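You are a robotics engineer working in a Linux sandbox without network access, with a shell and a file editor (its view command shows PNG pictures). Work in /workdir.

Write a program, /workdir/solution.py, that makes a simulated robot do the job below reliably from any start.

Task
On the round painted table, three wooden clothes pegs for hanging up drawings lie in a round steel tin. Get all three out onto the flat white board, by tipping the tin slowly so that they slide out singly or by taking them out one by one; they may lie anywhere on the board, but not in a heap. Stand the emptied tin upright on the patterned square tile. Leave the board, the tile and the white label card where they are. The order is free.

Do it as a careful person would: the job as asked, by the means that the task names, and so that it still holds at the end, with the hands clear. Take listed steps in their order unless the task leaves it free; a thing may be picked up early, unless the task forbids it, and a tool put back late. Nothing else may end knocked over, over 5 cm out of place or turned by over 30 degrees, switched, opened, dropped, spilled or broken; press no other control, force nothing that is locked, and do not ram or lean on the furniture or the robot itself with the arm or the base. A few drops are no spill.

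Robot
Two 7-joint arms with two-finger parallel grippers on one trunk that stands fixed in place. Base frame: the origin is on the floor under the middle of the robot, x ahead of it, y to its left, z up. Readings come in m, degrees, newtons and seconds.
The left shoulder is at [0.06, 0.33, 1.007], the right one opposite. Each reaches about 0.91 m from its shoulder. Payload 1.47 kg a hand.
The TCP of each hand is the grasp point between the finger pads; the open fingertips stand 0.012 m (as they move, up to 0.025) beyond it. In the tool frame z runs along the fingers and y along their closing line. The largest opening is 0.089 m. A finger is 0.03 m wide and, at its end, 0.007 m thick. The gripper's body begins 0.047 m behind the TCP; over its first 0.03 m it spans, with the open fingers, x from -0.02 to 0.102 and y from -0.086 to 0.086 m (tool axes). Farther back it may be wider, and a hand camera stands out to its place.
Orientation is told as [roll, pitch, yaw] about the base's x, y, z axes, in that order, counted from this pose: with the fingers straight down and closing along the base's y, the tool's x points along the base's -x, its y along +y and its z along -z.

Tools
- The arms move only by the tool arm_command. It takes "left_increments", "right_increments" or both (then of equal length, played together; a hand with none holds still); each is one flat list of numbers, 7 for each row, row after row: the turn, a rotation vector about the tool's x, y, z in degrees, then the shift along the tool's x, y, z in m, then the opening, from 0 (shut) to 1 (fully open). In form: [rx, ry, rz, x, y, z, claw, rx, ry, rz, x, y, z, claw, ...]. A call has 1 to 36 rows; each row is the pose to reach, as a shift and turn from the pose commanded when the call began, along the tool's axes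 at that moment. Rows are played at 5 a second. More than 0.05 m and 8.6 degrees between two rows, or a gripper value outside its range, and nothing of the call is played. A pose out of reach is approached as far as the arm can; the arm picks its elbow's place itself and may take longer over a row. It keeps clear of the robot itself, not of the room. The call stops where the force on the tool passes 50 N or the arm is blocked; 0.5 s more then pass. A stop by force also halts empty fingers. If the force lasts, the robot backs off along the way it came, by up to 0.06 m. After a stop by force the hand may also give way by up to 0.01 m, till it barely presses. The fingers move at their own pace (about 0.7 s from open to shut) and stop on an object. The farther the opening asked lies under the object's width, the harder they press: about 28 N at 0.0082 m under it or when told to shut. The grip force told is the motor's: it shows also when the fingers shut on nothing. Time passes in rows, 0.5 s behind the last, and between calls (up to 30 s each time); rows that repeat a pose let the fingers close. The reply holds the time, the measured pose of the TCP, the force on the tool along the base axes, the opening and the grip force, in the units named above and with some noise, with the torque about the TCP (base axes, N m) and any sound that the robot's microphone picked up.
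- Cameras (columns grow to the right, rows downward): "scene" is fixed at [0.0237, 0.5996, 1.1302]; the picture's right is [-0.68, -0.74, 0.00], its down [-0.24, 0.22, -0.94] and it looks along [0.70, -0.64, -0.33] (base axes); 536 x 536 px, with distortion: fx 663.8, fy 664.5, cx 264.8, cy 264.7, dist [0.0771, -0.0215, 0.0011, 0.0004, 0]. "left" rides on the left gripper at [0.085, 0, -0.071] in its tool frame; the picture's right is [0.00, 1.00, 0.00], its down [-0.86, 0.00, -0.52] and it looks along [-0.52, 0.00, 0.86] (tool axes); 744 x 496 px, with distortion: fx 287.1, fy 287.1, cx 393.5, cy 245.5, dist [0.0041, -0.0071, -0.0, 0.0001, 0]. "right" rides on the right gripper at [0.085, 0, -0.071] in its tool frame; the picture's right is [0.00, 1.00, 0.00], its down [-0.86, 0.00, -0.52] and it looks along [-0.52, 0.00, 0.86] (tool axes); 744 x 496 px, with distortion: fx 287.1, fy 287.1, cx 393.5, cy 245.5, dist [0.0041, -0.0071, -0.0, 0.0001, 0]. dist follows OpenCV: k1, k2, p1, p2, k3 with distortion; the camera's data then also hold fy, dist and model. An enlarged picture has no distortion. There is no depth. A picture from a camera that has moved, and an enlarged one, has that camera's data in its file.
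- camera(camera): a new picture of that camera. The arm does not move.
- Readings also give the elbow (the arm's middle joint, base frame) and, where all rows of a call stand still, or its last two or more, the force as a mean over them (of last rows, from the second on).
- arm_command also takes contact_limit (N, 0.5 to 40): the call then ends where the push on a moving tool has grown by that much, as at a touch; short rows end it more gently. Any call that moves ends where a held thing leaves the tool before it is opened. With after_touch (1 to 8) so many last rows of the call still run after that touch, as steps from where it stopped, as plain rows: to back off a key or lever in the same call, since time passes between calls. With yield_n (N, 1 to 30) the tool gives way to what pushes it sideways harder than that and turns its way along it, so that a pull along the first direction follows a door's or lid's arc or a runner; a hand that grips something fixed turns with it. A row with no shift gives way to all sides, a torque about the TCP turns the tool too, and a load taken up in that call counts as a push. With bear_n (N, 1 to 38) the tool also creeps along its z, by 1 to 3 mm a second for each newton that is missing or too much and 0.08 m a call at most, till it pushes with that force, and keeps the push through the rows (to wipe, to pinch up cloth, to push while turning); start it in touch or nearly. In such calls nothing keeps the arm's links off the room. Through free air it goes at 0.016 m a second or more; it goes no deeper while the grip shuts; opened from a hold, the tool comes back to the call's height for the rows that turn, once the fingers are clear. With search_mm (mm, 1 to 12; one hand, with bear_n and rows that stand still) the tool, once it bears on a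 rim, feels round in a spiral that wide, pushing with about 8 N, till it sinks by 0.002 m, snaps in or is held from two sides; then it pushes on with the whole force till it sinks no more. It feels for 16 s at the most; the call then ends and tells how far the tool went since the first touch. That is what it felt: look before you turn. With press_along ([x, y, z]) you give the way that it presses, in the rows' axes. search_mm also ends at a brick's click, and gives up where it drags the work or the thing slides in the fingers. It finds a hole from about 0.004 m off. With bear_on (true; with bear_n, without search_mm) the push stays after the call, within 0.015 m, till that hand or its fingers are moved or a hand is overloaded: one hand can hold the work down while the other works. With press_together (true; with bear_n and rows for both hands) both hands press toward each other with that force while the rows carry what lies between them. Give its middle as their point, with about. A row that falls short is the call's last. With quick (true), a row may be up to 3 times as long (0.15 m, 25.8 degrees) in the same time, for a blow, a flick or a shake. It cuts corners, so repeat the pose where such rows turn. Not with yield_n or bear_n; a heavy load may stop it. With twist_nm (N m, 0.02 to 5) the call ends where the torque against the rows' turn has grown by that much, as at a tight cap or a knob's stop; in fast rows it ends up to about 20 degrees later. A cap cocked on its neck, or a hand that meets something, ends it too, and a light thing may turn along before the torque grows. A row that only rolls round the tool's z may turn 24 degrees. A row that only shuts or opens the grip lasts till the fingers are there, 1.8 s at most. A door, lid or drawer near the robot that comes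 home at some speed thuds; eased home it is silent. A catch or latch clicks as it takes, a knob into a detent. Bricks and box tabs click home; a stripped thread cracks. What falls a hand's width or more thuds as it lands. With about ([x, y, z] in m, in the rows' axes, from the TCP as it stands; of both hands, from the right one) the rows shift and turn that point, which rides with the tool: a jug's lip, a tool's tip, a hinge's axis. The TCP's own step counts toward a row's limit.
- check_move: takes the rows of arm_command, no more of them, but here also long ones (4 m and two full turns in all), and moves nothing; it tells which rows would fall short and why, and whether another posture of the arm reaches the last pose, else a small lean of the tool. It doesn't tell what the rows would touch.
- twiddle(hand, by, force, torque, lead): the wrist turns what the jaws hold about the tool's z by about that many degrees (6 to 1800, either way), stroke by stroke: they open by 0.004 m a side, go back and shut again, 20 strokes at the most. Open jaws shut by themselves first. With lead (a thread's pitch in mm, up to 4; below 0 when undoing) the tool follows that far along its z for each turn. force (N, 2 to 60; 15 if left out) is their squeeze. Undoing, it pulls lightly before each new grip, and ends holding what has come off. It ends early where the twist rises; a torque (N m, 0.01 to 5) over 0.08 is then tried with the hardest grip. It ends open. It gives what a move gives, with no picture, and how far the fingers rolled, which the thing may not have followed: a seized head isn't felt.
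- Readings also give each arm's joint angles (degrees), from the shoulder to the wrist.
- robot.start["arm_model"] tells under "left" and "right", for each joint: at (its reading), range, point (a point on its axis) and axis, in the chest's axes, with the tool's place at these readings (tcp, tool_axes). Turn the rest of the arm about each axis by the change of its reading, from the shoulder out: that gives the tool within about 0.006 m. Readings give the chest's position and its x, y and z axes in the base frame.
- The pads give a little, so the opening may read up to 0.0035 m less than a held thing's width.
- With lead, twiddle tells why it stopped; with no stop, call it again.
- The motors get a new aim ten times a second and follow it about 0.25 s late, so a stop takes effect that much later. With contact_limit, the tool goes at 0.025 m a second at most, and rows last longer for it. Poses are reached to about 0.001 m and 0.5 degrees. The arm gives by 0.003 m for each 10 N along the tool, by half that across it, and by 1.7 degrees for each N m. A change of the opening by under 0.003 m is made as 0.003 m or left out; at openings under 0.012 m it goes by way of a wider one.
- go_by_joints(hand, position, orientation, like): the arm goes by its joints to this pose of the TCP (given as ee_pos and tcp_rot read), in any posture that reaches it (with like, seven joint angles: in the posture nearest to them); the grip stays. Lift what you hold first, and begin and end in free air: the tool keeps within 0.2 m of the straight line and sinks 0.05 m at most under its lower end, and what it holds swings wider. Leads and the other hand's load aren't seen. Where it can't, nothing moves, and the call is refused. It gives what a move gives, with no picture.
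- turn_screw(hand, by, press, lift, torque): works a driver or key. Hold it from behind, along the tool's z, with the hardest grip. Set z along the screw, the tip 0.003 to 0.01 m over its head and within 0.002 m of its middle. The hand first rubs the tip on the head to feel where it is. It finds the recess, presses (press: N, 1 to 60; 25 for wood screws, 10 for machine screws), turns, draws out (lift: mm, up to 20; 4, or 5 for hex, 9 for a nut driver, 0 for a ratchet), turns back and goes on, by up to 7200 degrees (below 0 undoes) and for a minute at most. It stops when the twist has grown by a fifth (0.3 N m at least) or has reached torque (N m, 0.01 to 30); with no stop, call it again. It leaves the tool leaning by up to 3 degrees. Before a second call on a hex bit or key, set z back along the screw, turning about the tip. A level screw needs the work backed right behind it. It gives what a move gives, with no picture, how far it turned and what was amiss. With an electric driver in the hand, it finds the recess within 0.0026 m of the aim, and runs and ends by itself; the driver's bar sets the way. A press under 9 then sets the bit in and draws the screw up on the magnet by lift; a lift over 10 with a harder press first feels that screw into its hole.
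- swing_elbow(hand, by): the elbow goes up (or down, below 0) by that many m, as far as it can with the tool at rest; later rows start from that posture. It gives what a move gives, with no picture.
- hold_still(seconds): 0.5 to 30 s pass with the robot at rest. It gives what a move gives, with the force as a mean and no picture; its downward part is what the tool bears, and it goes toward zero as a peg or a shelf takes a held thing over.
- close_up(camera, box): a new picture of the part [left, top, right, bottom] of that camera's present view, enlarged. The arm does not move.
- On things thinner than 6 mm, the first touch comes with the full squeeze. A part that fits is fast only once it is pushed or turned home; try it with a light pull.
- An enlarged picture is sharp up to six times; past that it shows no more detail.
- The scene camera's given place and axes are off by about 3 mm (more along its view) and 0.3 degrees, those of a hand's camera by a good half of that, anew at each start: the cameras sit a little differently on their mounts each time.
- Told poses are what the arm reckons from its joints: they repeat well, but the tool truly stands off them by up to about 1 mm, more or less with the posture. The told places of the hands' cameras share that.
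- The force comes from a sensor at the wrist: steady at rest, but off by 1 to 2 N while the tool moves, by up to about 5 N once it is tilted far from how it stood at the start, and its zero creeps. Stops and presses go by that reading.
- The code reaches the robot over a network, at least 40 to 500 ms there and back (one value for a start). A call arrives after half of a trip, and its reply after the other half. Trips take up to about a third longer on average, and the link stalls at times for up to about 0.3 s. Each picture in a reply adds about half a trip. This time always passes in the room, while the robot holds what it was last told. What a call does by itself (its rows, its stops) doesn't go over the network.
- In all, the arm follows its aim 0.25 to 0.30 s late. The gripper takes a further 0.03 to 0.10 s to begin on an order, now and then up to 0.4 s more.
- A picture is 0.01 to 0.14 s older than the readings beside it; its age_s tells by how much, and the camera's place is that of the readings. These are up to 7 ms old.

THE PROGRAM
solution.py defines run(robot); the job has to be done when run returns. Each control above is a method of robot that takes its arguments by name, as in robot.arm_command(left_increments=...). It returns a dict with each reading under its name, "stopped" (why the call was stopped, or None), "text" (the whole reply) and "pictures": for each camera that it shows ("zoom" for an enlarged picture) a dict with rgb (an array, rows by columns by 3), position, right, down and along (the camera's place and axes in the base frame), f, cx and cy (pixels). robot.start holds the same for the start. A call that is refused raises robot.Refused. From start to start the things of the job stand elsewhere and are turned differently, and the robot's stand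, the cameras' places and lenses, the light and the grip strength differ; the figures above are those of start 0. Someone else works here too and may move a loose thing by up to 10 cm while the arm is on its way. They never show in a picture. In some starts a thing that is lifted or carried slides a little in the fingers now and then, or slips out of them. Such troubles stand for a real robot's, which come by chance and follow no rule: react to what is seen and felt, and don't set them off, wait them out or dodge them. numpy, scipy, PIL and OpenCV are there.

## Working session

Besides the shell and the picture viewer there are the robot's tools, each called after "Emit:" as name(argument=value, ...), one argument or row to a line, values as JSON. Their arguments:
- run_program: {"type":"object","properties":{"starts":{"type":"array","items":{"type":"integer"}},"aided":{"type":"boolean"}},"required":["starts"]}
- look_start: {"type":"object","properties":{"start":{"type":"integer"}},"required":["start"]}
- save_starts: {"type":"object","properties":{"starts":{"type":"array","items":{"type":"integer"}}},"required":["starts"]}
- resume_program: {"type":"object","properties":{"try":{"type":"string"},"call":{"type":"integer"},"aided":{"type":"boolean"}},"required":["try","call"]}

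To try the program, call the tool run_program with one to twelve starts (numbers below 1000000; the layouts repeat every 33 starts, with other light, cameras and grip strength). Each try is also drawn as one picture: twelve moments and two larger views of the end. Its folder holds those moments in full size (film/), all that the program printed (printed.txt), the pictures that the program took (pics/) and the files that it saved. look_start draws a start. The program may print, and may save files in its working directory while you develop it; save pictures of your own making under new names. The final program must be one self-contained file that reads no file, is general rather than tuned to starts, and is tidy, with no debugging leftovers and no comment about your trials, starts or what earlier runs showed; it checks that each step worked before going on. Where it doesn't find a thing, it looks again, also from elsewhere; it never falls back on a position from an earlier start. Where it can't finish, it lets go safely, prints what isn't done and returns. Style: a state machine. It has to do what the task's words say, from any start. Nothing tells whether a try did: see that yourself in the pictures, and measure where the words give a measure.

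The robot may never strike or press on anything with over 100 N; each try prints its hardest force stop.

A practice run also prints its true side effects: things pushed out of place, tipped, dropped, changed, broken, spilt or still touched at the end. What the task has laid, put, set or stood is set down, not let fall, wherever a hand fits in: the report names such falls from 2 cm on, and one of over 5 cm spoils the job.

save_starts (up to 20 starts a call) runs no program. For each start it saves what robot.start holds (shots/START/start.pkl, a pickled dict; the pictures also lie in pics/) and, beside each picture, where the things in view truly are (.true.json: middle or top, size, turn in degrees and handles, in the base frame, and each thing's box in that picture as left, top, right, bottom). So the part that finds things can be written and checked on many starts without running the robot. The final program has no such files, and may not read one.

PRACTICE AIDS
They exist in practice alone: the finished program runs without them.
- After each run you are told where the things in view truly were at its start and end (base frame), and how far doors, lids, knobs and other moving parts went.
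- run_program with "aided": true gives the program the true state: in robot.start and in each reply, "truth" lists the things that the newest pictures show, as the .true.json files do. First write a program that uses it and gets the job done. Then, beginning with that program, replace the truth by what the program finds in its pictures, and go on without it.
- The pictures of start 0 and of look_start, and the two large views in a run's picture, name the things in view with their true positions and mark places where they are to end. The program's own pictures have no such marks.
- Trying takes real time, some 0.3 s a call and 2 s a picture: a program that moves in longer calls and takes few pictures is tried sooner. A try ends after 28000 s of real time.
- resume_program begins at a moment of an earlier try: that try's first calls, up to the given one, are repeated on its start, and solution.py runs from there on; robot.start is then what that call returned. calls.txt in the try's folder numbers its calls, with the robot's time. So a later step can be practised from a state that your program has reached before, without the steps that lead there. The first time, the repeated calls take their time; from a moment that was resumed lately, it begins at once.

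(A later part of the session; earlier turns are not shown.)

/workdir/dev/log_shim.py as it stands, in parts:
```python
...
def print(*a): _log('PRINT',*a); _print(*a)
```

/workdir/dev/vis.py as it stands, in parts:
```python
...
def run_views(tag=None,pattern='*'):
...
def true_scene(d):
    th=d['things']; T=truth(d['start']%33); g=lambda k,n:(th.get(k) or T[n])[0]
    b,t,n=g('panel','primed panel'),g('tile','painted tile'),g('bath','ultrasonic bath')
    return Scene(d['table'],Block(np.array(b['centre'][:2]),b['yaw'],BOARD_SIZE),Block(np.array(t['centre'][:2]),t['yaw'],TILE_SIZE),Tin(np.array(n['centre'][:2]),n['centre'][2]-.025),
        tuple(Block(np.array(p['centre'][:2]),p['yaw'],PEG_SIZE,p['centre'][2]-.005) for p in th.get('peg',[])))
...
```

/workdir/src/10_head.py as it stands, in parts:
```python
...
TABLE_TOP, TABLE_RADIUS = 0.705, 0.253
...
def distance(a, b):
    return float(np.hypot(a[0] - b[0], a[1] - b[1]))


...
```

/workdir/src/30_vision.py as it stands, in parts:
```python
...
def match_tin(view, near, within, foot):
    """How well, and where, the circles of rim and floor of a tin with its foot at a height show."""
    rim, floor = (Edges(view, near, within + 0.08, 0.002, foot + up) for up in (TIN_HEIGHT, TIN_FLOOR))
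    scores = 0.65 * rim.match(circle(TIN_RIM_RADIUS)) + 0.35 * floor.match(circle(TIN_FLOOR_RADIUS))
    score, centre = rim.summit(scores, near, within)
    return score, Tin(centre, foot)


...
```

Emit:
run_program(
  starts=[31,0,1,2,3,4,5,12],
  aided=true,
)

```text
start 31: the program ran to its end; ended at 825 s after 438 calls; force stops 0; side effects: none; picture: runs/011_start31/film.png
truly, at the start (base frame, m): clothes peg middle [0.63, 0.15, 0.714], turned 180.0 degrees; primed panel middle [0.67, -0.04, 0.711], turned 180.0 degrees; clothes peg middle [0.63, 0.176, 0.714], turned 180.0 degrees; clothes peg middle [0.63, 0.124, 0.714], turned 180.0 degrees; ultrasonic bath middle [0.63, 0.15, 0.73], turned 180.0 degrees; painted tile middle [0.797, 0.19, 0.709], turned -137.0 degrees; decorated bottle middle [0.58, 0.57, 1.087], turned -140.0 degrees; exhibit label middle [0.89, 0.03, 0.724], turned 180.0 degrees
truly, at the end (base frame, m): clothes peg middle [0.629, 0.01, 0.722], turned 180.0 degrees; primed panel middle [0.67, -0.04, 0.711], turned 180.0 degrees; clothes peg middle [0.629, -0.022, 0.722], turned 180.0 degrees; clothes peg middle [0.631, -0.057, 0.722], turned -180.0 degrees; ultrasonic bath middle [0.794, 0.189, 0.738], turned -168.0 degrees
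lay_peg: sabotage edge
lay_peg: sabotage edge
lay_peg: sabotage moving
Not done: the tin was not seen standing on the tile.

start 0: the program ran to its end; ended at 575 s after 355 calls; force stops 0; side effects: none; picture: runs/011_start0/film.png
truly, at the start (base frame, m): clothes peg middle [0.58, 0.127, 0.714], turned -1.0 degrees; primed panel middle [0.67, -0.04, 0.711], turned 180.0 degrees; clothes peg middle [0.58, 0.101, 0.714], turned -1.0 degrees; clothes peg middle [0.581, 0.153, 0.714], turned -1.0 degrees; ultrasonic bath middle [0.58, 0.127, 0.73], turned -1.0 degrees; painted tile middle [0.74, 0.222, 0.709], turned 165.0 degrees; decorated bottle middle [0.58, 0.57, 1.087], turned -140.0 degrees
truly, at the end (base frame, m): primed panel middle [0.67, -0.041, 0.711], turned -180.0 degrees; clothes peg middle [0.626, 0.012, 0.723], turned 0.0 degrees; ultrasonic bath middle [0.603, 0.054, 0.745], turned -7.0 degrees; painted tile middle [0.74, 0.222, 0.709], turned 165.0 degrees
lay_peg: sabotage edge
lay_peg: sabotage edge
lay_peg: sabotage edge
carry_tin: the tin has slid down
approach_tin: the tin is no longer where it was
approach_tin: the tin is no longer where it was
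approach_tin: the tin is no longer where it was
approach_tin: the tin is no longer where it was
approach_tin: the tin is no longer where it was
approach_tin: the tin is no longer where it was
approach_tin: the tin is no longer where it was
approach_tin: the tin is no longer where it was
Not done: only 0 of the 3 pegs were seen lying apart on the board; the tin was not seen standing on the tile.

start 1: the program ran to its end; ended at 248 s after 125 calls; force stops 0; side effects: none; picture: runs/011_start1/film.png
truly, at the start (base frame, m): clothes peg middle [0.58, 0.1, 0.714], turned -180.0 degrees; primed panel middle [0.62, -0.09, 0.711], turned -180.0 degrees; clothes peg middle [0.58, 0.126, 0.714], turned -180.0 degrees; clothes peg middle [0.58, 0.074, 0.714], turned -180.0 degrees; ultrasonic bath middle [0.58, 0.1, 0.73], turned -180.0 degrees; painted tile middle [0.733, 0.111, 0.709], turned 26.0 degrees; decorated bottle middle [0.53, 0.52, 1.087], turned -140.0 degrees
truly, at the end (base frame, m): clothes peg middle [0.578, -0.097, 0.722], turned 180.0 degrees; primed panel middle [0.62, -0.09, 0.711], turned -180.0 degrees; clothes peg middle [0.581, -0.067, 0.722], turned -180.0 degrees; clothes peg middle [0.581, -0.032, 0.722], turned -175.0 degrees; ultrasonic bath middle [0.732, 0.115, 0.738], turned -174.0 degrees; painted tile middle [0.733, 0.111, 0.709], turned 26.0 degrees; decorated bottle middle [0.53, 0.52, 1.087], turned -140.0 degrees
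lay_peg: sabotage moving
lay_peg: sabotage edge
lay_peg: sabotage rim
Done.

start 2: the program ran to its end; ended at 218 s after 122 calls; force stops 0; side effects: none; picture: runs/011_start2/film.png
truly, at the start (base frame, m): clothes peg middle [0.64, 0.21, 0.714], turned 4.0 degrees; primed panel middle [0.67, -0.04, 0.711], turned -180.0 degrees; clothes peg middle [0.642, 0.184, 0.714], turned 4.0 degrees; clothes peg middle [0.638, 0.236, 0.714], turned 4.0 degrees; ultrasonic bath middle [0.64, 0.21, 0.73], turned 4.0 degrees; painted tile middle [0.791, 0.119, 0.709], turned 47.0 degrees; decorated bottle middle [0.58, 0.57, 1.087], turned -140.0 degrees
truly, at the end (base frame, m): clothes peg middle [0.628, -0.047, 0.723], turned 0.0 degrees; primed panel middle [0.67, -0.04, 0.711], turned -180.0 degrees; clothes peg middle [0.623, 0.012, 0.722], turned -4.0 degrees; clothes peg middle [0.629, -0.022, 0.722], turned 0.0 degrees; ultrasonic bath middle [0.789, 0.12, 0.738], turned -1.0 degrees
lay_peg: sabotage moving
lay_peg: sabotage edge
lay_peg: sabotage edge
Done.

start 3: the program ran to its end; ended at 331 s after 166 calls; force stops 0; side effects: none; picture: runs/011_start3/film.png
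truly, at the start (base frame, m): clothes peg middle [0.53, 0.15, 0.714], turned -180.0 degrees; primed panel middle [0.57, -0.04, 0.711], turned -180.0 degrees; clothes peg middle [0.53, 0.176, 0.714], turned -180.0 degrees; clothes peg middle [0.53, 0.124, 0.714], turned -180.0 degrees; ultrasonic bath middle [0.53, 0.15, 0.73], turned -180.0 degrees; painted tile middle [0.708, 0.17, 0.709], turned 136.0 degrees; decorated bottle middle [0.48, 0.57, 1.087], turned -140.0 degrees; seashell lamp base with its shade middle [0.635, 0.65, 1.167], turned -180.0 degrees
truly, at the end (base frame, m): clothes peg middle [0.534, -0.064, 0.722], turned -165.0 degrees; primed panel middle [0.57, -0.04, 0.711], turned 180.0 degrees; clothes peg middle [0.527, 0.012, 0.723], turned -179.0 degrees; clothes peg middle [0.528, -0.021, 0.722], turned 180.0 degrees; ultrasonic bath middle [0.705, 0.168, 0.738], turned -173.0 degrees; decorated bottle middle [0.48, 0.57, 1.087], turned -140.0 degrees
lay_peg: sabotage moving
lay_peg: sabotage edge
lay_peg: sabotage edge
pick_peg: the fingers met something on their way down
pick_peg: the fingers met something on their way down
pick_peg: the fingers met something on their way down
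Done.

start 4: the program ran to its end; ended at 231 s after 136 calls; force stops 0; side effects: none; picture: runs/011_start4/film.png
truly, at the start (base frame, m): clothes peg middle [0.58, 0.15, 0.714], turned 180.0 degrees; primed panel middle [0.62, -0.04, 0.711], turned -180.0 degrees; clothes peg middle [0.58, 0.176, 0.714], turned -180.0 degrees; clothes peg middle [0.58, 0.124, 0.714], turned 180.0 degrees; ultrasonic bath middle [0.58, 0.15, 0.73], turned -180.0 degrees; painted tile middle [0.795, 0.166, 0.709], turned -144.0 degrees; decorated bottle middle [0.53, 0.57, 1.087], turned -140.0 degrees; seashell lamp base with its shade middle [0.685, 0.65, 1.167], turned -180.0 degrees
truly, at the end (base frame, m): clothes peg middle [0.578, -0.025, 0.722], turned -180.0 degrees; primed panel middle [0.62, -0.04, 0.711], turned 180.0 degrees; clothes peg middle [0.58, 0.01, 0.722], turned 180.0 degrees; clothes peg middle [0.576, -0.058, 0.723], turned 180.0 degrees; ultrasonic bath middle [0.795, 0.168, 0.738], turned -177.0 degrees; painted tile middle [0.795, 0.166, 0.709], turned -144.0 degrees; decorated bottle middle [0.53, 0.57, 1.087], turned -140.0 degrees
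lay_peg: sabotage rim
lay_peg: sabotage edge
lay_peg: sabotage rim
pick_peg: the fingers did not shut on one peg
Done.

start 5: the program ran to its end; ended at 229 s after 121 calls; force stops 0; side effects: none; picture: runs/011_start5/film.png
truly, at the start (base frame, m): clothes peg middle [0.549, 0.113, 0.714], turned 0.0 degrees; primed panel middle [0.57, -0.14, 0.711], turned -180.0 degrees; clothes peg middle [0.549, 0.087, 0.714], turned 0.0 degrees; clothes peg middle [0.549, 0.139, 0.714], turned 0.0 degrees; ultrasonic bath middle [0.549, 0.113, 0.73], turned 0.0 degrees; painted tile middle [0.703, 0.006, 0.709], turned 3.0 degrees; decorated bottle middle [0.48, 0.47, 1.087], turned -140.0 degrees
truly, at the end (base frame, m): clothes peg middle [0.514, -0.088, 0.723], turned 3.0 degrees; primed panel middle [0.57, -0.14, 0.711], turned -180.0 degrees; clothes peg middle [0.524, -0.163, 0.722], turned 0.0 degrees; clothes peg middle [0.522, -0.126, 0.722], turned 0.0 degrees; ultrasonic bath middle [0.703, 0.003, 0.738], turned -4.0 degrees; decorated bottle middle [0.48, 0.47, 1.087], turned -140.0 degrees
lay_peg: sabotage edge
lay_peg: sabotage rim
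lay_peg: sabotage edge
Done.

start 12: the program ran to its end; ended at 391 s after 188 calls; force stops 0; side effects: none; picture: runs/011_start12/film.png
truly, at the start (base frame, m): clothes peg middle [0.552, -0.339, 0.714], turned 135.0 degrees; primed panel middle [0.445, -0.502, 0.711], turned 135.0 degrees; clothes peg middle [0.57, -0.321, 0.714], turned 135.0 degrees; clothes peg middle [0.533, -0.358, 0.714], turned 135.0 degrees; ultrasonic bath middle [0.552, -0.339, 0.73], turned 135.0 degrees; painted tile middle [0.702, -0.515, 0.709], turned 100.0 degrees; exhibit label middle [0.651, -0.608, 0.724], turned 135.0 degrees; decorated bottle middle [0.813, -0.007, 1.087], turned 175.0 degrees
truly, at the end (base frame, m): clothes peg middle [0.432, -0.456, 0.723], turned 134.0 degrees; primed panel middle [0.445, -0.502, 0.711], turned 135.0 degrees; clothes peg middle [0.381, -0.508, 0.722], turned 134.0 degrees; clothes peg middle [0.408, -0.483, 0.722], turned 136.0 degrees; ultrasonic bath middle [0.701, -0.516, 0.738], turned 121.0 degrees; painted tile middle [0.702, -0.516, 0.709], turned 100.0 degrees
truly, parts that move: near radiator valve turns from 0 (shut) to 180 (open) degrees: 0 at the start, 0 to 0 on the way, 0 at the end
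lay_peg: sabotage edge
lay_peg: sabotage edge
lay_peg: sabotage edge
pick_peg: the fingers met something on their way down
pick_peg: the fingers met something on their way down
Done.
```

```bash
cd /workdir && for s in 0 31; do python dev/brief.py 011_start$s -f | grep -A3 "VIEW.*survey" | grep "^VIEW\|^scores\|^pegs" | cut -c1-170 | head -48 | tail -30; echo; done
```

```text
VIEW 13 survey  
pegs (0.627,0.012,0.717 y-0) (0.604,0.060,0.705 y4) (0.612,0.048,0.705 y2)
scores table:0.7 tin:0.67 block:0.69 block:0.78 peg:0.67 peg:0.51 peg:0.54
VIEW 23 survey  ult[0.738, 0.226, 0.738]y12t0
pegs
scores table:0.71 tin:0.65 block:0.69 block:0.45 peg:0.29
VIEW 24 survey  
pegs (0.627,0.012,0.717 y-0) (0.601,0.060,0.705 y1) (0.610,0.047,0.705 y2)
scores table:0.66 tin:0.5 block:0.68 block:0.41 peg:0.67 peg:0.5 peg:0.53
VIEW 26 survey  clo[0.6, 0.065, 0.71]y1t180
pegs
scores table:0.7 tin:0.62 block:0.68 block:0.48 peg:0.26
VIEW 27 survey  
pegs
scores table:0.66 tin:0.5 block:0.69 block:0.45 peg:0.25
VIEW 28 survey  
pegs
scores table:0.7 tin:0.61 block:0.67 block:0.52 peg:0.3
VIEW 29 survey  
pegs
scores table:0.65 tin:0.5 block:0.68 block:0.43 peg:0.32
VIEW 36 survey  ult[0.675, 0.141, 0.734]y3t4
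pegs (0.626,0.012,0.717 y-0) (0.600,0.067,0.705 y1) (0.608,0.047,0.705 y1)
scores table:0.71 tin:0.63 block:0.69 block:0.74 peg:0.79 peg:0.64 peg:0.6
VIEW 42 survey  ult[0.737, 0.225, 0.738]y13t0
pegs
scores table:0.68 tin:0.65 block:0.68 block:0.47 peg:0.29
VIEW 43 survey  
pegs
scores table:0.67 tin:0.51 block:0.68 block:0.47 peg:0.26

VIEW 14 survey  
pegs (0.626,-0.027,0.717 y0) (0.631,0.079,0.705 y2) (0.631,0.052,0.705 y0)
scores table:0.73 tin:0.7 block:0.67 block:0.73 peg:0.75 peg:0.65 peg:0.62
VIEW 23 survey  ult[0.795, 0.19, 0.738]y-174t0
pegs (0.626,-0.026,0.717 y0)
scores table:0.72 tin:0.65 block:0.67 block:0.53 peg:0.79 peg:0.24
VIEW 24 survey  
pegs (0.626,-0.027,0.717 y-0) (0.766,0.137,0.705 y155)
scores table:0.69 tin:0.53 block:0.67 block:0.56 peg:0.75 peg:0.39 peg:0.23
VIEW 25 survey  
pegs (0.627,-0.026,0.717 y1)
scores table:0.7 tin:0.66 block:0.67 block:0.56 peg:0.78 peg:0.3
VIEW 26 survey  
pegs (0.628,-0.027,0.717 y-0) (0.757,0.146,0.705 y139)
scores table:0.7 tin:0.52 block:0.67 block:0.55 peg:0.75 peg:0.47 peg:0.25
VIEW 37 survey  ult[0.634, 0.048, 0.742]y168t2
pegs
scores table:0.72 tin:0.67 block:0.67 block:0.75 peg:0.25
VIEW 38 survey  
pegs (0.626,-0.027,0.717 y-0)
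scores table:0.72 tin:0.61 block:0.65 block:0.73 peg:0.69 peg:0.21
VIEW 39 survey  
pegs
scores table:0.72 tin:0.63 block:0.67 block:0.75 peg:0.28
VIEW 40 survey  
pegs (0.603,-0.028,0.717 y176)
scores table:0.75 tin:0.6 block:0.67 block:0.74 peg:0.42 peg:0.21
VIEW 50 survey  ult[0.793, 0.189, 0.738]y-174t0
pegs (0.627,-0.026,0.717 y0)
scores table:0.74 tin:0.64 block:0.67 block:0.5 peg:0.78 peg:0.24
```

View /workdir/runs/011_start0/film.png

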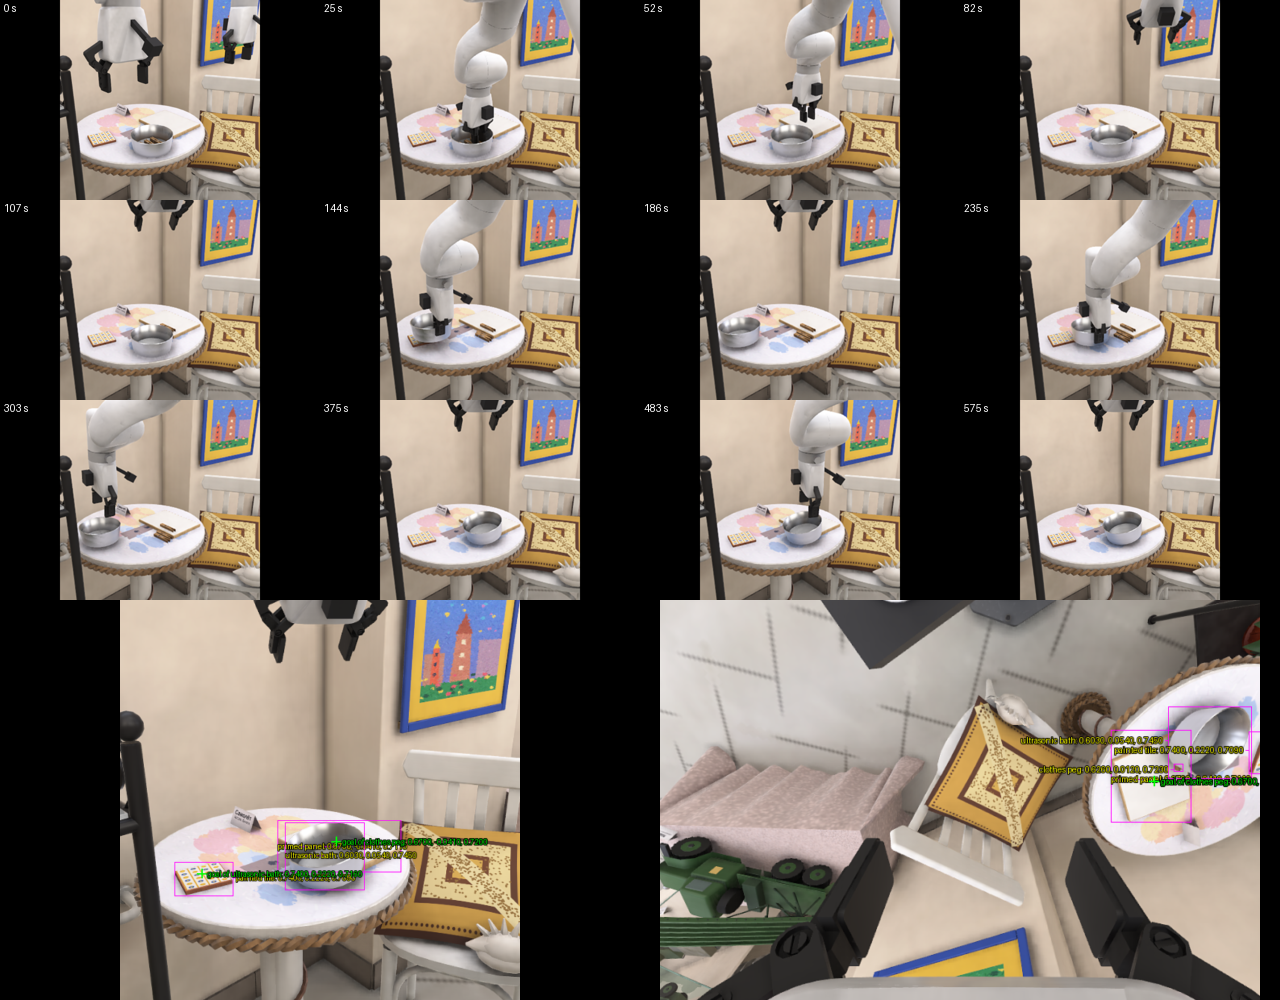

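```bash
cd /workdir && for s in 3 12; do python dev/brief.py 011_start$s | grep -v "^scores\|carry_tin\|held_tin\|plan_tin\|get_ready\|__init__" | awk '/SABOTAGE/{n++} n>=3' | cut -c1-135 | awk '{k=$1} k=="plan"&&p=="plan"{next} {print; p=k}' | head -64; echo; done
```

```text
SABOTAGE edge 0.79
PRINT lay_peg: sabotage edge
VIEW 9 survey  clo[0.533, 0.051, 0.72]y-171t180
pegs (0.527,0.027,0.717 y-2) (0.535,0.051,0.705 y4)
plan (0.527,0.027,0.717 y-2) p0 r0 o0.0240 off0.000 room0.0060 -> (0.526,-0.028,0.717 y0)
VIEW 10 pick_peg  
pegs (0.525,0.026,0.717 y-1) (0.527,0.052,0.705 y5)
plan (0.525,0.026,0.717 y-1) p0 r0 o0.0240 off0.000 room0.0060 -> (0.526,-0.028,0.717 y0)
103.7 l pick_peg lower tip=[0.525,0.0259,0.7243] hpr=[-0.9,0.0,0.0] F=[-0.1,0.2,0.6] w=0.0236 g=0.1 row 13: TOUCH
PRINT pick_peg: the fingers met something on their way down
VIEW 11 survey  clo[0.534, -0.064, 0.722]y-165t0
pegs (0.533,-0.064,0.717 y15) (0.535,0.051,0.705 y5)
VIEW 12 survey  
pegs (0.532,-0.064,0.717 y15) (0.534,0.052,0.705 y2)
VIEW 13 survey  
pegs (0.533,-0.063,0.717 y15) (0.530,0.047,0.705 y-2)
plan (0.530,0.047,0.705 y-2) p0 r0 o0.0200 off0.002 room-0.0029 -> (0.527,-0.023,0.717 y-0)
VIEW 14 pick_peg  
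pegs (0.528,0.051,0.705 y3)
plan (0.528,0.051,0.705 y3) p0 r0 o0.0175 off0.001 room-0.0008 -> (0.527,-0.023,0.717 y-0)
131.9 l slide_peg lower tip=[0.5319,0.0532,0.7234] hpr=[3.4,-0.1,0.1] F=[-0.3,-0.4,0.4] w=0.0 g=22.5 row 10: TOUCH
VIEW 15 survey  clo[0.553, 0.059, 0.72]y-172t180 clo[0.547, 0.054, 0.71]y171t0
pegs (0.532,-0.064,0.717 y15) (0.551,0.058,0.705 y5)
VIEW 16 survey  
pegs (0.532,-0.064,0.717 y15) (0.545,0.058,0.705 y3)
VIEW 17 survey  
pegs (0.532,-0.063,0.717 y15) (0.550,0.058,0.705 y5)
VIEW 18 survey  
pegs (0.532,-0.064,0.717 y15) (0.546,0.057,0.705 y3)
VIEW 19 pick_tin  
171.9 l pick_tin lower tip=[0.4701,0.1736,0.7299] hpr=[-110.8,0.1,8.4] F=[-0.3,0.0,-0.1] w=0.03 g=0.1
203.1 l stand_tin lower tip=[0.6436,0.1833,0.7391] hpr=[-104.2,-0.2,8.8] F=[-0.4,0.0,-1.5] w=0.006 g=27.9 row 11: TOUCH
VIEW 27 survey  ult[0.705, 0.168, 0.738]y-173t0
pegs (0.533,-0.064,0.717 y15) (0.551,0.058,0.705 y5)
plan (0.551,0.058,0.705 y5) p0 r0 o0.0240 off0.000 room0.0035 -> (0.526,-0.024,0.717 y0)
VIEW 28 pick_peg  
pegs (0.546,0.059,0.705 y6)
plan (0.546,0.059,0.705 y6) p0 r0 o0.0240 off0.016 room0.0057 -> (0.526,-0.024,0.717 y0)
224.9 l pick_peg lower tip=[0.5622,0.0599,0.7143] hpr=[5.8,0.1,-0.1] F=[0.0,0.2,0.7] w=0.0236 g=0.2 row 16: TOUCH
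PRINT pick_peg: the fingers met something on their way down
VIEW 29 survey  
pegs (0.532,-0.064,0.717 y15) (0.550,0.058,0.705 y5)
plan (0.550,0.058,0.705 y5) p0 r0 o0.0240 off0.000 room0.0036 -> (0.526,-0.023,0.717 y-0)
VIEW 30 pick_peg  
pegs (0.547,0.059,0.705 y6)
plan (0.547,0.059,0.705 y6) p0 r0 o0.0240 off0.016 room0.0054 -> (0.526,-0.023,0.717 y-0)
242.8 l pick_peg lower tip=[0.5634,0.0606,0.7145] hpr=[6.3,-0.2,0.3] F=[-0.1,-0.2,0.8] w=0.0236 g=0.1 row 16: TOUCH
PRINT pick_peg: the fingers met something on their way down
VIEW 31 survey  
pegs (0.532,-0.064,0.717 y15) (0.545,0.058,0.705 y4)
plan (0.545,0.058,0.705 y4) p0 r0 o0.0240 off0.000 room0.0039 -> (0.525,-0.024,0.717 y-0)
VIEW 32 pick_peg  
pegs (0.547,0.058,0.705 y6)
plan (0.547,0.058,0.705 y6) p0 r0 o0.0240 off0.016 room0.0056 -> (0.525,-0.024,0.717 y-0)
261.1 l slide_peg lower tip=[0.5474,0.0626,0.7235] hpr=[5.8,-0.1,0.0] F=[-0.2,0.1,0.8] w=0.0 g=22.6 row 12: TOUCH
VIEW 33 survey  clo[0.552, 0.079, 0.711]y180t90
pegs (0.533,-0.064,0.717 y15) (0.550,0.078,0.705 y0) (0.545,0.052,0.705 y171)
plan (0.550,0.078,0.705 y0) p0 r0 o0.0200 off0.002 room0.0020 -> (0.525,0.007,0.717 y-0)
VIEW 34 pick_peg  
pegs (0.545,0.054,0.705 y172) (0.551,0.079,0.705 y0)
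plan (0.551,0.079,0.705 y0) p0 r0 o0.0200 off0.002 room0.0018 -> (0.525,0.007,0.717 y-0)
284.9 l pick_peg lower tip=[0.5511,0.0806,0.7064] hpr=[0.2,0.4,-0.3] F=[0.2,0.2,0.4] w=0.0204 g=0.0 row 21: TOUCH
294.2 l lay_peg lower tip=[0.5254,0.009,0.7187] hpr=[-0.3,0.1,-0.1] F=[0.0,0.3,0.6] w=0.01 g=27.5 row 17: TOUCH
VIEW 35 survey  clo[0.527, 0.009, 0.723]y180t90

SABOTAGE edge 0.64
PRINT lay_peg: sabotage edge
VIEW 9 survey  clo[0.465, -0.425, 0.722]y133t0
pegs (0.474,-0.413,0.705 y133) (0.464,-0.423,0.717 y132) (0.496,-0.395,0.705 y125)
plan (0.464,-0.423,0.717 y132) p0 r0 o0.0240 off0.000 room0.0060 -> (0.380,-0.506,0.717 y-46)
VIEW 10 pick_peg  
pegs (0.475,-0.413,0.705 y134) (0.465,-0.423,0.717 y133) (0.497,-0.395,0.705 y125)
plan (0.465,-0.423,0.717 y133) p0 r0 o0.0240 off0.000 room0.0060 -> (0.380,-0.506,0.717 y-46)
109.5 r pick_peg lower tip=[0.4649,-0.4234,0.7156] hpr=[-47.1,0.0,0.0] F=[-0.1,0.0,0.2] w=0.0239 g=0.1 row 18 (right hand): TOUCH
119.1 r lay_peg lower tip=[0.3802,-0.5072,0.7159] hpr=[-45.6,0.0,0.1] F=[-0.3,0.2,0.2] w=0.0124 g=27.9 row 15 (right hand): TOUCH
VIEW 11 survey  clo[0.381, -0.508, 0.722]y134t0
pegs (0.381,-0.507,0.717 y134) (0.472,-0.414,0.705 y137)
plan (0.472,-0.414,0.705 y137) p0 r0 o0.0200 off0.002 room-0.0094 -> (0.429,-0.459,0.717 y-46)
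VIEW 12 pick_peg  
pegs (0.474,-0.413,0.705 y135) (0.497,-0.395,0.705 y125)
plan (0.474,-0.413,0.705 y135) p0 r0 o0.0200 off0.002 room-0.0062 -> (0.403,-0.484,0.717 y-46)
139.1 r slide_peg lower tip=[0.4729,-0.4088,0.713] hpr=[-45.6,0.2,0.0] F=[0.0,0.0,0.2] w=0.0 g=22.0 row 16 (right hand): TOUCH
VIEW 13 survey  clo[0.473, -0.404, 0.71]y134t0
pegs (0.380,-0.507,0.717 y134) (0.470,-0.403,0.705 y134)
plan (0.470,-0.403,0.705 y134) p0 r0 o0.0175 off0.001 room-0.0003 -> (0.430,-0.457,0.717 y-44)
VIEW 14 pick_peg  
pegs (0.472,-0.403,0.705 y134) (0.497,-0.395,0.705 y125)
plan (0.472,-0.403,0.705 y134) p0 r0 o0.0160 off0.000 room0.0010 -> (0.405,-0.483,0.717 y-44)
160.7 r slide_peg lower tip=[0.4686,-0.3996,0.713] hpr=[-46.1,-0.1,0.0] F=[0.0,0.0,0.1] w=0.0 g=21.3 row 16 (right hand): TOUCH
VIEW 15 survey  clo[0.46, -0.39, 0.71]y134t0
pegs (0.380,-0.507,0.717 y134) (0.457,-0.389,0.705 y134) (0.498,-0.398,0.705 y126)
plan (0.457,-0.389,0.705 y134) p0 r0 o0.0200 off0.002 room-0.0014 -> (0.403,-0.485,0.717 y-46)
VIEW 16 pick_peg  
pegs (0.496,-0.394,0.705 y126) (0.457,-0.387,0.705 y134)
plan (0.457,-0.387,0.705 y134) p0 r0 o0.0200 off0.002 room-0.0003 -> (0.403,-0.485,0.717 y-46)
182.6 r pick_peg lower tip=[0.4586,-0.3861,0.7158] hpr=[-45.9,-0.0,-0.1] F=[0.1,-0.1,0.0] w=0.02 g=0.1 row 14 (right hand): TOUCH
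PRINT pick_peg: the fingers met something on their way down
VIEW 17 survey  
pegs (0.380,-0.507,0.717 y134) (0.457,-0.388,0.705 y134)
plan (0.457,-0.388,0.705 y134) p0 r0 o0.0200 off0.002 room-0.0014 -> (0.428,-0.459,0.717 y-46)
VIEW 18 pick_peg  
pegs (0.457,-0.387,0.705 y135) (0.496,-0.394,0.705 y126)
plan (0.457,-0.387,0.705 y135) p0 r0 o0.0200 off0.002 room-0.0005 -> (0.403,-0.484,0.717 y-46)
202.1 r slide_peg lower tip=[0.4545,-0.3841,0.7129] hpr=[-45.2,0.0,0.0] F=[0.0,-0.1,0.1] w=0.0 g=22.4 row 16 (right hand): TOUCH
VIEW 19 survey  clo[0.451, -0.382, 0.71]y134t0
pegs (0.380,-0.507,0.717 y134) (0.448,-0.380,0.705 y134) (0.496,-0.395,0.705 y125)
plan (0.496,-0.395,0.705 y125) p0 r10 o0.0200 off0.023 room-0.0082 -> (0.405,-0.483,0.717 y-44)
VIEW 20 pick_peg  
pegs (0.449,-0.379,0.705 y134) (0.497,-0.396,0.705 y125)
plan (0.497,-0.396,0.705 y125) p0 r10 o0.0200 off0.023 room-0.0064 -> (0.405,-0.483,0.717 y-44)
224.7 r slide_peg lower tip=[0.4974,-0.4001,0.7151] hpr=[-54.7,0.1,0.2] F=[-0.4,-0.1,0.7] w=0.0 g=22.5 row 15 (right hand): TOUCH
VIEW 21 survey  clo[0.496, -0.406, 0.711]y125t90
pegs (0.380,-0.507,0.717 y134) (0.449,-0.380,0.705 y133)
plan (0.449,-0.380,0.705 y133) p0 r0 o0.0200 off0.002 room0.0008 -> (0.430,-0.457,0.717 y-44)
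VIEW 22 pick_peg  
pegs (0.449,-0.379,0.705 y134) (0.496,-0.405,0.705 y126)
plan (0.449,-0.379,0.705 y134) p0 r0 o0.0200 off0.008 room0.0020 -> (0.405,-0.483,0.717 y-44)
247.7 r pick_peg lower tip=[0.4451,-0.3717,0.7149] hpr=[-46.4,-0.2,0.0] F=[0.0,0.1,0.1] w=0.0196 g=0.1 row 15 (right hand): TOUCH
PRINT pick_peg: the fingers met something on their way down
VIEW 23 survey  
pegs (0.381,-0.506,0.717 y134) (0.449,-0.379,0.705 y135) (0.499,-0.408,0.705 y122)
VIEW 24 pick_tin  
268.5 r pick_tin lower tip=[0.4873,-0.3362,0.7299] hpr=[89.2,-0.1,-8.5] F=[-0.4,0.3,-0.1] w=0.0295 g=0.1
309.4 r stand_tin lower tip=[0.6403,-0.4982,0.7383] hpr=[74.3,-0.1,-9.1] F=[-0.8,0.1,-0.9] w=0.0052 g=27.4 row 12 (right hand): TOUCH
VIEW 34 survey  ult[0.701, -0.516, 0.738]y121t0
pegs (0.380,-0.507,0.717 y134) (0.447,-0.378,0.705 y134)
plan (0.447,-0.378,0.705 y134) p0 r0 o0.0200 off0.002 room0.0013 -> (0.430,-0.457,0.717 y-44)
VIEW 35 pick_peg  
pegs (0.450,-0.379,0.705 y134) (0.498,-0.408,0.705 y126)
```

```bash
cd /workdir && for s in 1 2 4 5; do echo == $s; python dev/brief.py 011_start$s | grep "SABOTAGE\|VIEW.*survey  clo\|slide_peg lower\|PRINT pick" | cut -c1-110; done; grep -h "slide_peg" runs/011_start[45]/log.txt | head -12 | cut -d' ' -f2,5-8,19-23
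```

```text
== 1
SABOTAGE moving 0.58
VIEW 5 survey  clo[0.581, -0.032, 0.722]y-175t0
SABOTAGE edge 0.53
VIEW 7 survey  clo[0.58, -0.009, 0.71]y180t0
SABOTAGE rim 0.43
VIEW 9 survey  clo[0.583, 0.086, 0.714]y-157t180
VIEW 11 survey  clo[0.581, -0.067, 0.722]y-180t180
131.9 l slide_peg lower tip=[0.5793,-0.0052,0.7139] hpr=[1.1,-0.1,0.0] F=[-0.7,0.3,0.3] w=0.0 g=22.0 row 17: T
VIEW 13 survey  clo[0.592, 0.002, 0.71]y-180t0
207.6 l slide_peg lower tip=[0.5906,0.0075,0.714] hpr=[0.4,-0.4,0.3] F=[-0.1,0.0,0.3] w=0.0 g=23.0 row 17: TOU
VIEW 24 survey  clo[0.596, 0.001, 0.71]y-168t180
VIEW 26 survey  clo[0.578, -0.097, 0.722]y180t180
== 2
SABOTAGE moving 0.34
VIEW 5 survey  clo[0.636, 0.102, 0.71]y2t0
SABOTAGE edge 0.64
VIEW 7 survey  clo[0.627, 0.046, 0.718]y23t24 clo[0.639, 0.234, 0.714]y4t0
SABOTAGE edge 0.71
VIEW 9 survey  clo[0.622, 0.052, 0.711]y13t90 clo[0.642, 0.076, 0.721]y-70t3
VIEW 12 survey  clo[0.623, 0.009, 0.722]y0t0 clo[0.639, 0.077, 0.718]y-56t14
VIEW 14 survey  clo[0.623, 0.012, 0.722]y-4t0 clo[0.629, -0.022, 0.722]y0t0
VIEW 16 survey  clo[0.628, -0.047, 0.723]y0t90
== 4
SABOTAGE rim 0.17
VIEW 5 survey  clo[0.582, 0.126, 0.715]y166t90
SABOTAGE edge 0.48
VIEW 7 survey  clo[0.598, 0.067, 0.711]y155t90
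SABOTAGE rim 0.33
VIEW 9 survey  clo[0.58, 0.139, 0.714]y-170t0 clo[0.58, 0.174, 0.714]y-180t0
VIEW 11 survey  clo[0.578, -0.026, 0.722]y180t0
PRINT pick_peg: the fingers did not shut on one peg
VIEW 13 survey  clo[0.569, 0.146, 0.714]y177t0
VIEW 15 survey  clo[0.58, 0.01, 0.722]y180t0
VIEW 28 survey  clo[0.576, -0.058, 0.723]y180t90
== 5
SABOTAGE edge 0.62
VIEW 5 survey  clo[0.55, 0.111, 0.714]y0t0 clo[0.532, -0.067, 0.722]y-2t0
SABOTAGE rim 0.23
VIEW 7 survey  clo[0.546, 0.077, 0.714]y-15t180 clo[0.549, 0.137, 0.714]y0t0
SABOTAGE edge 0.66
VIEW 9 survey  clo[0.514, -0.088, 0.723]y3t90 clo[0.531, -0.054, 0.711]y2t90
VIEW 11 survey  clo[0.522, -0.126, 0.722]y0t0
133.0 l slide_peg lower tip=[0.5326,-0.0515,0.7159] hpr=[1.2,-0.1,0.2] F=[0.4,0.1,0.5] w=0.0 g=23.1 row 15: TO
VIEW 13 survey  clo[0.532, -0.042, 0.71]y2t180
VIEW 15 survey  clo[0.524, -0.163, 0.722]y0t180
129.3 move tip=[0.5331, -0.051, 0.7633] F=[0.0, 0.1, 0.0] w=0.0 g=22.7
133.0 lower tip=[0.5326, -0.0515, 0.7159] F=[0.4, 0.1, 0.5] w=0.0 g=23.1
134.0 move tip=[0.5329, -0.0518, 0.7158] F=[-1.2, 1.5, 5.2] w=0.0 g=22.3
136.1 move tip=[0.5317, -0.0295, 0.7123] F=[0.3, -0.7, 0.4] w=0.0 g=22.3
137.6 move tip=[0.5321, -0.0295, 0.7636] F=[0.0, 0.2, 0.1] w=0.0 g=22.3
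```

```bash
cd /workdir && cat dev/room.py dev/kin.py dev/base.py | head -120
```

```text
# offline only: clearance of the arm to the iron rack, in the table's frame
import numpy as np
def seg_pts(a,b,n): return np.linspace(a,b,n)
RACK=[(seg_pts([-.256,.359,.6],[-.256,.359,1.04],45),.018),
      (seg_pts([-.256,.359,1.0],[.2,.359,1.0],46),.012),
      (seg_pts([-.256,.359,.95],[.2,.359,.95],46),.012),
      (seg_pts([-.256,.359,1.0],[-.256,.8,1.0],46),.012),
      (seg_pts([.19,.359,.6],[.19,.359,1.04],45),.018),
      (seg_pts([-.155,.51,.96],[-.155,.51,1.18],20),.048),
      (seg_pts([0,.59,.96],[0,.59,1.30],20),.10)]
def arm_spheres(K,q):
    p,R,P,A=K.fk(q)
    fore=P[3]+(P[4]-P[3])-A[4]*((P[4]-P[3])@A[4])
    S=[(seg_pts(P[0],P[2],8),.06),(seg_pts(P[2],P[3],2),.06),(seg_pts(P[3],fore,3),.06),(seg_pts(fore,P[4],10),.06),
       (seg_pts(P[4],P[6],4),.06),(seg_pts(P[6],p-.07*R[:,2],4),.05),
       (seg_pts(p-.06*R[:,2]-.07*R[:,1],p-.06*R[:,2]+.07*R[:,1],5),.025),
       (seg_pts(p-.05*R[:,1],p+.05*R[:,1],5),.018),
       (np.array([p+R@[.085,0,-.071]]),.03)]
    return S
def clearance(K,q,c,Rt):
    best=(9,None)
    for i,(pts,r) in enumerate(arm_spheres(K,q)):
        x=(pts-c)@Rt
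        for o,ro in RACK:
            d=np.linalg.norm(x[:,None]-o[None],axis=2).min()-r-ro
            if d<best[0]: best=(round(float(d),3),i)
    return best
class Kin:
    def __init__(s,start,side):
        m=start['arm_model'][side]
        C=np.array(start['chest axes'],float).T; o=np.array(start['chest position'],float)
        s.at=np.radians(m['at']); s.range=np.array(m['range'],float)
        s.axis=np.array(m['axis'])@C.T; s.axis/=np.linalg.norm(s.axis,axis=1)[:,None]
        s.point=np.array(m['point'])@C.T+o
        s.tcp=C@m['tcp']+o; s.R=Rot.from_matrix(C@np.array(m['tool_axes']).T).as_matrix()
        s.shoulder=s.point[0]
    def fk(s,q):
        turns=Rot.from_rotvec(s.axis*(np.radians(q)-s.at)[:,None]).as_matrix()
        R=np.eye(3);t=np.zeros(3);P=[];A=[]
        for T,p,a in zip(turns,s.point,s.axis):
            P.append(R@p+t);A.append(R@a)
            t=t+R@(p-T@p);R=R@T
        return R@s.tcp+t,R@s.R,np.array(P),np.array(A)
    def ik(s,p,R,q0,j3=0.0,iters=60):
        q=np.array(q0,float); q[2]=j3; free=[0,1,3,4,5,6]
        for _ in range(iters):
            pt,Rt,P,A=s.fk(q)
            e=np.r_[p-pt,0.3*Rot.from_matrix(R@Rt.T).as_rotvec()]
            if np.linalg.norm(e)<2e-4: return q,0.0
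            J=np.c_[np.cross(A,pt-P),0.3*A].T[:,free]
            dq=np.degrees(J.T@np.linalg.solve(J@J.T+1e-4*np.eye(6),e))
            q[free]+=dq*min(1,20/np.abs(dq).max())
        return q,np.linalg.norm(e)
import numpy as np, cv2, pickle
from scipy.spatial.transform import Rotation as Rot
DOWN=np.diag([-1.,1,-1])
def rot(rpy): return Rot.from_euler('xyz',rpy,degrees=True).as_matrix()@DOWN
def rpy(R): return Rot.from_matrix(R@DOWN).as_euler('xyz',degrees=True)
class Arm:
    def __init__(s,robot,side):
        s.robot,s.side=robot,side; s.take(robot.start); s.claw=1.0
    def take(s,r):
        s.r=r; s.p=np.array(r[s.side+'_ee_pos']); s.R=rot(r[s.side+'_tcp_rot']); s.q=np.array(r[s.side+'_joint angles'])
        return r
    def rows(s,p,R,claw,step,turn):
        d=s.R.T@(np.array(p)-s.p); w=Rot.from_matrix(s.R.T@R).as_rotvec(degrees=True)
        n=max(1,int(np.ceil(max(np.linalg.norm(d)/step,np.linalg.norm(w)/turn))))
        return [float(x) for k in range(1,n+1) for x in (*(w*k/n),*(d*k/n),claw)]
    def go(s,p,R=None,claw=None,step=0.025,turn=8,tag='',**kw):
        R=s.R if R is None else R
        if claw is not None: s.claw=claw
        rows=s.rows(p,R,s.claw*1.0,step,turn)
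        r=s.take(s.robot.arm_command(**{s.side+'_increments':rows[:36*7]},**kw))
        s.show(tag,p,R); return r
    def show(s,tag,p=None,R=None):
        r=s.r
        print(f"{tag:10s} t={r['time']:.1f} p={s.p} err={None if p is None else ((s.p-p)*1000).round(1)} q={s.q.round().astype(int).tolist()} F={r[s.side+'_contact_force']} w={r[s.side+'_gripper_width']} g={r[s.side+'_grip_force']} stop={r['stopped']}")
def things(r,name): return [t for t in r['truth'] if t['name']==name]
```

```bash
cd /workdir/dev && python - <<'E'
from vis import *
for d in list(run_views(['pick_tin'],'011_start0'))[-3:]+list(run_views(['pick_tin'],'009_start18')):
    T=true_scene(d); t=d['things']['bath'][0]
    print(d['name'],t['centre'],t['tilt'],[ (round(s,2),round(distance(n.centre,t['centre'])*1e3)) for s,n in (match_tin(d['view'],T.tin.centre,.11,TABLE_TOP+h) for h in np.arange(0,.021,.004))])
E
```

```text
011_start0/085 [0.603, 0.054, 0.745] 12 [(0.32, 5), (0.32, 14), (0.32, 8), (0.34, 7), (0.36, 7), (0.44, 10)]
011_start0/090 [0.603, 0.054, 0.745] 12 [(0.32, 5), (0.31, 6), (0.31, 11), (0.33, 6), (0.35, 7), (0.41, 10)]
011_start0/095 [0.603, 0.054, 0.745] 12 [(0.32, 5), (0.31, 6), (0.32, 13), (0.33, 6), (0.36, 8), (0.41, 10)]
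009_start18/013 [0.624, 0.15, 0.73] 0 [(0.63, 4), (0.61, 2), (0.54, 3), (0.47, 3), (0.44, 5), (0.4, 10)]
009_start18/021 [0.736, 0.118, 0.738] 7 [(0.51, 3), (0.53, 2), (0.53, 1), (0.55, 1), (0.54, 3), (0.5, 7)]
```

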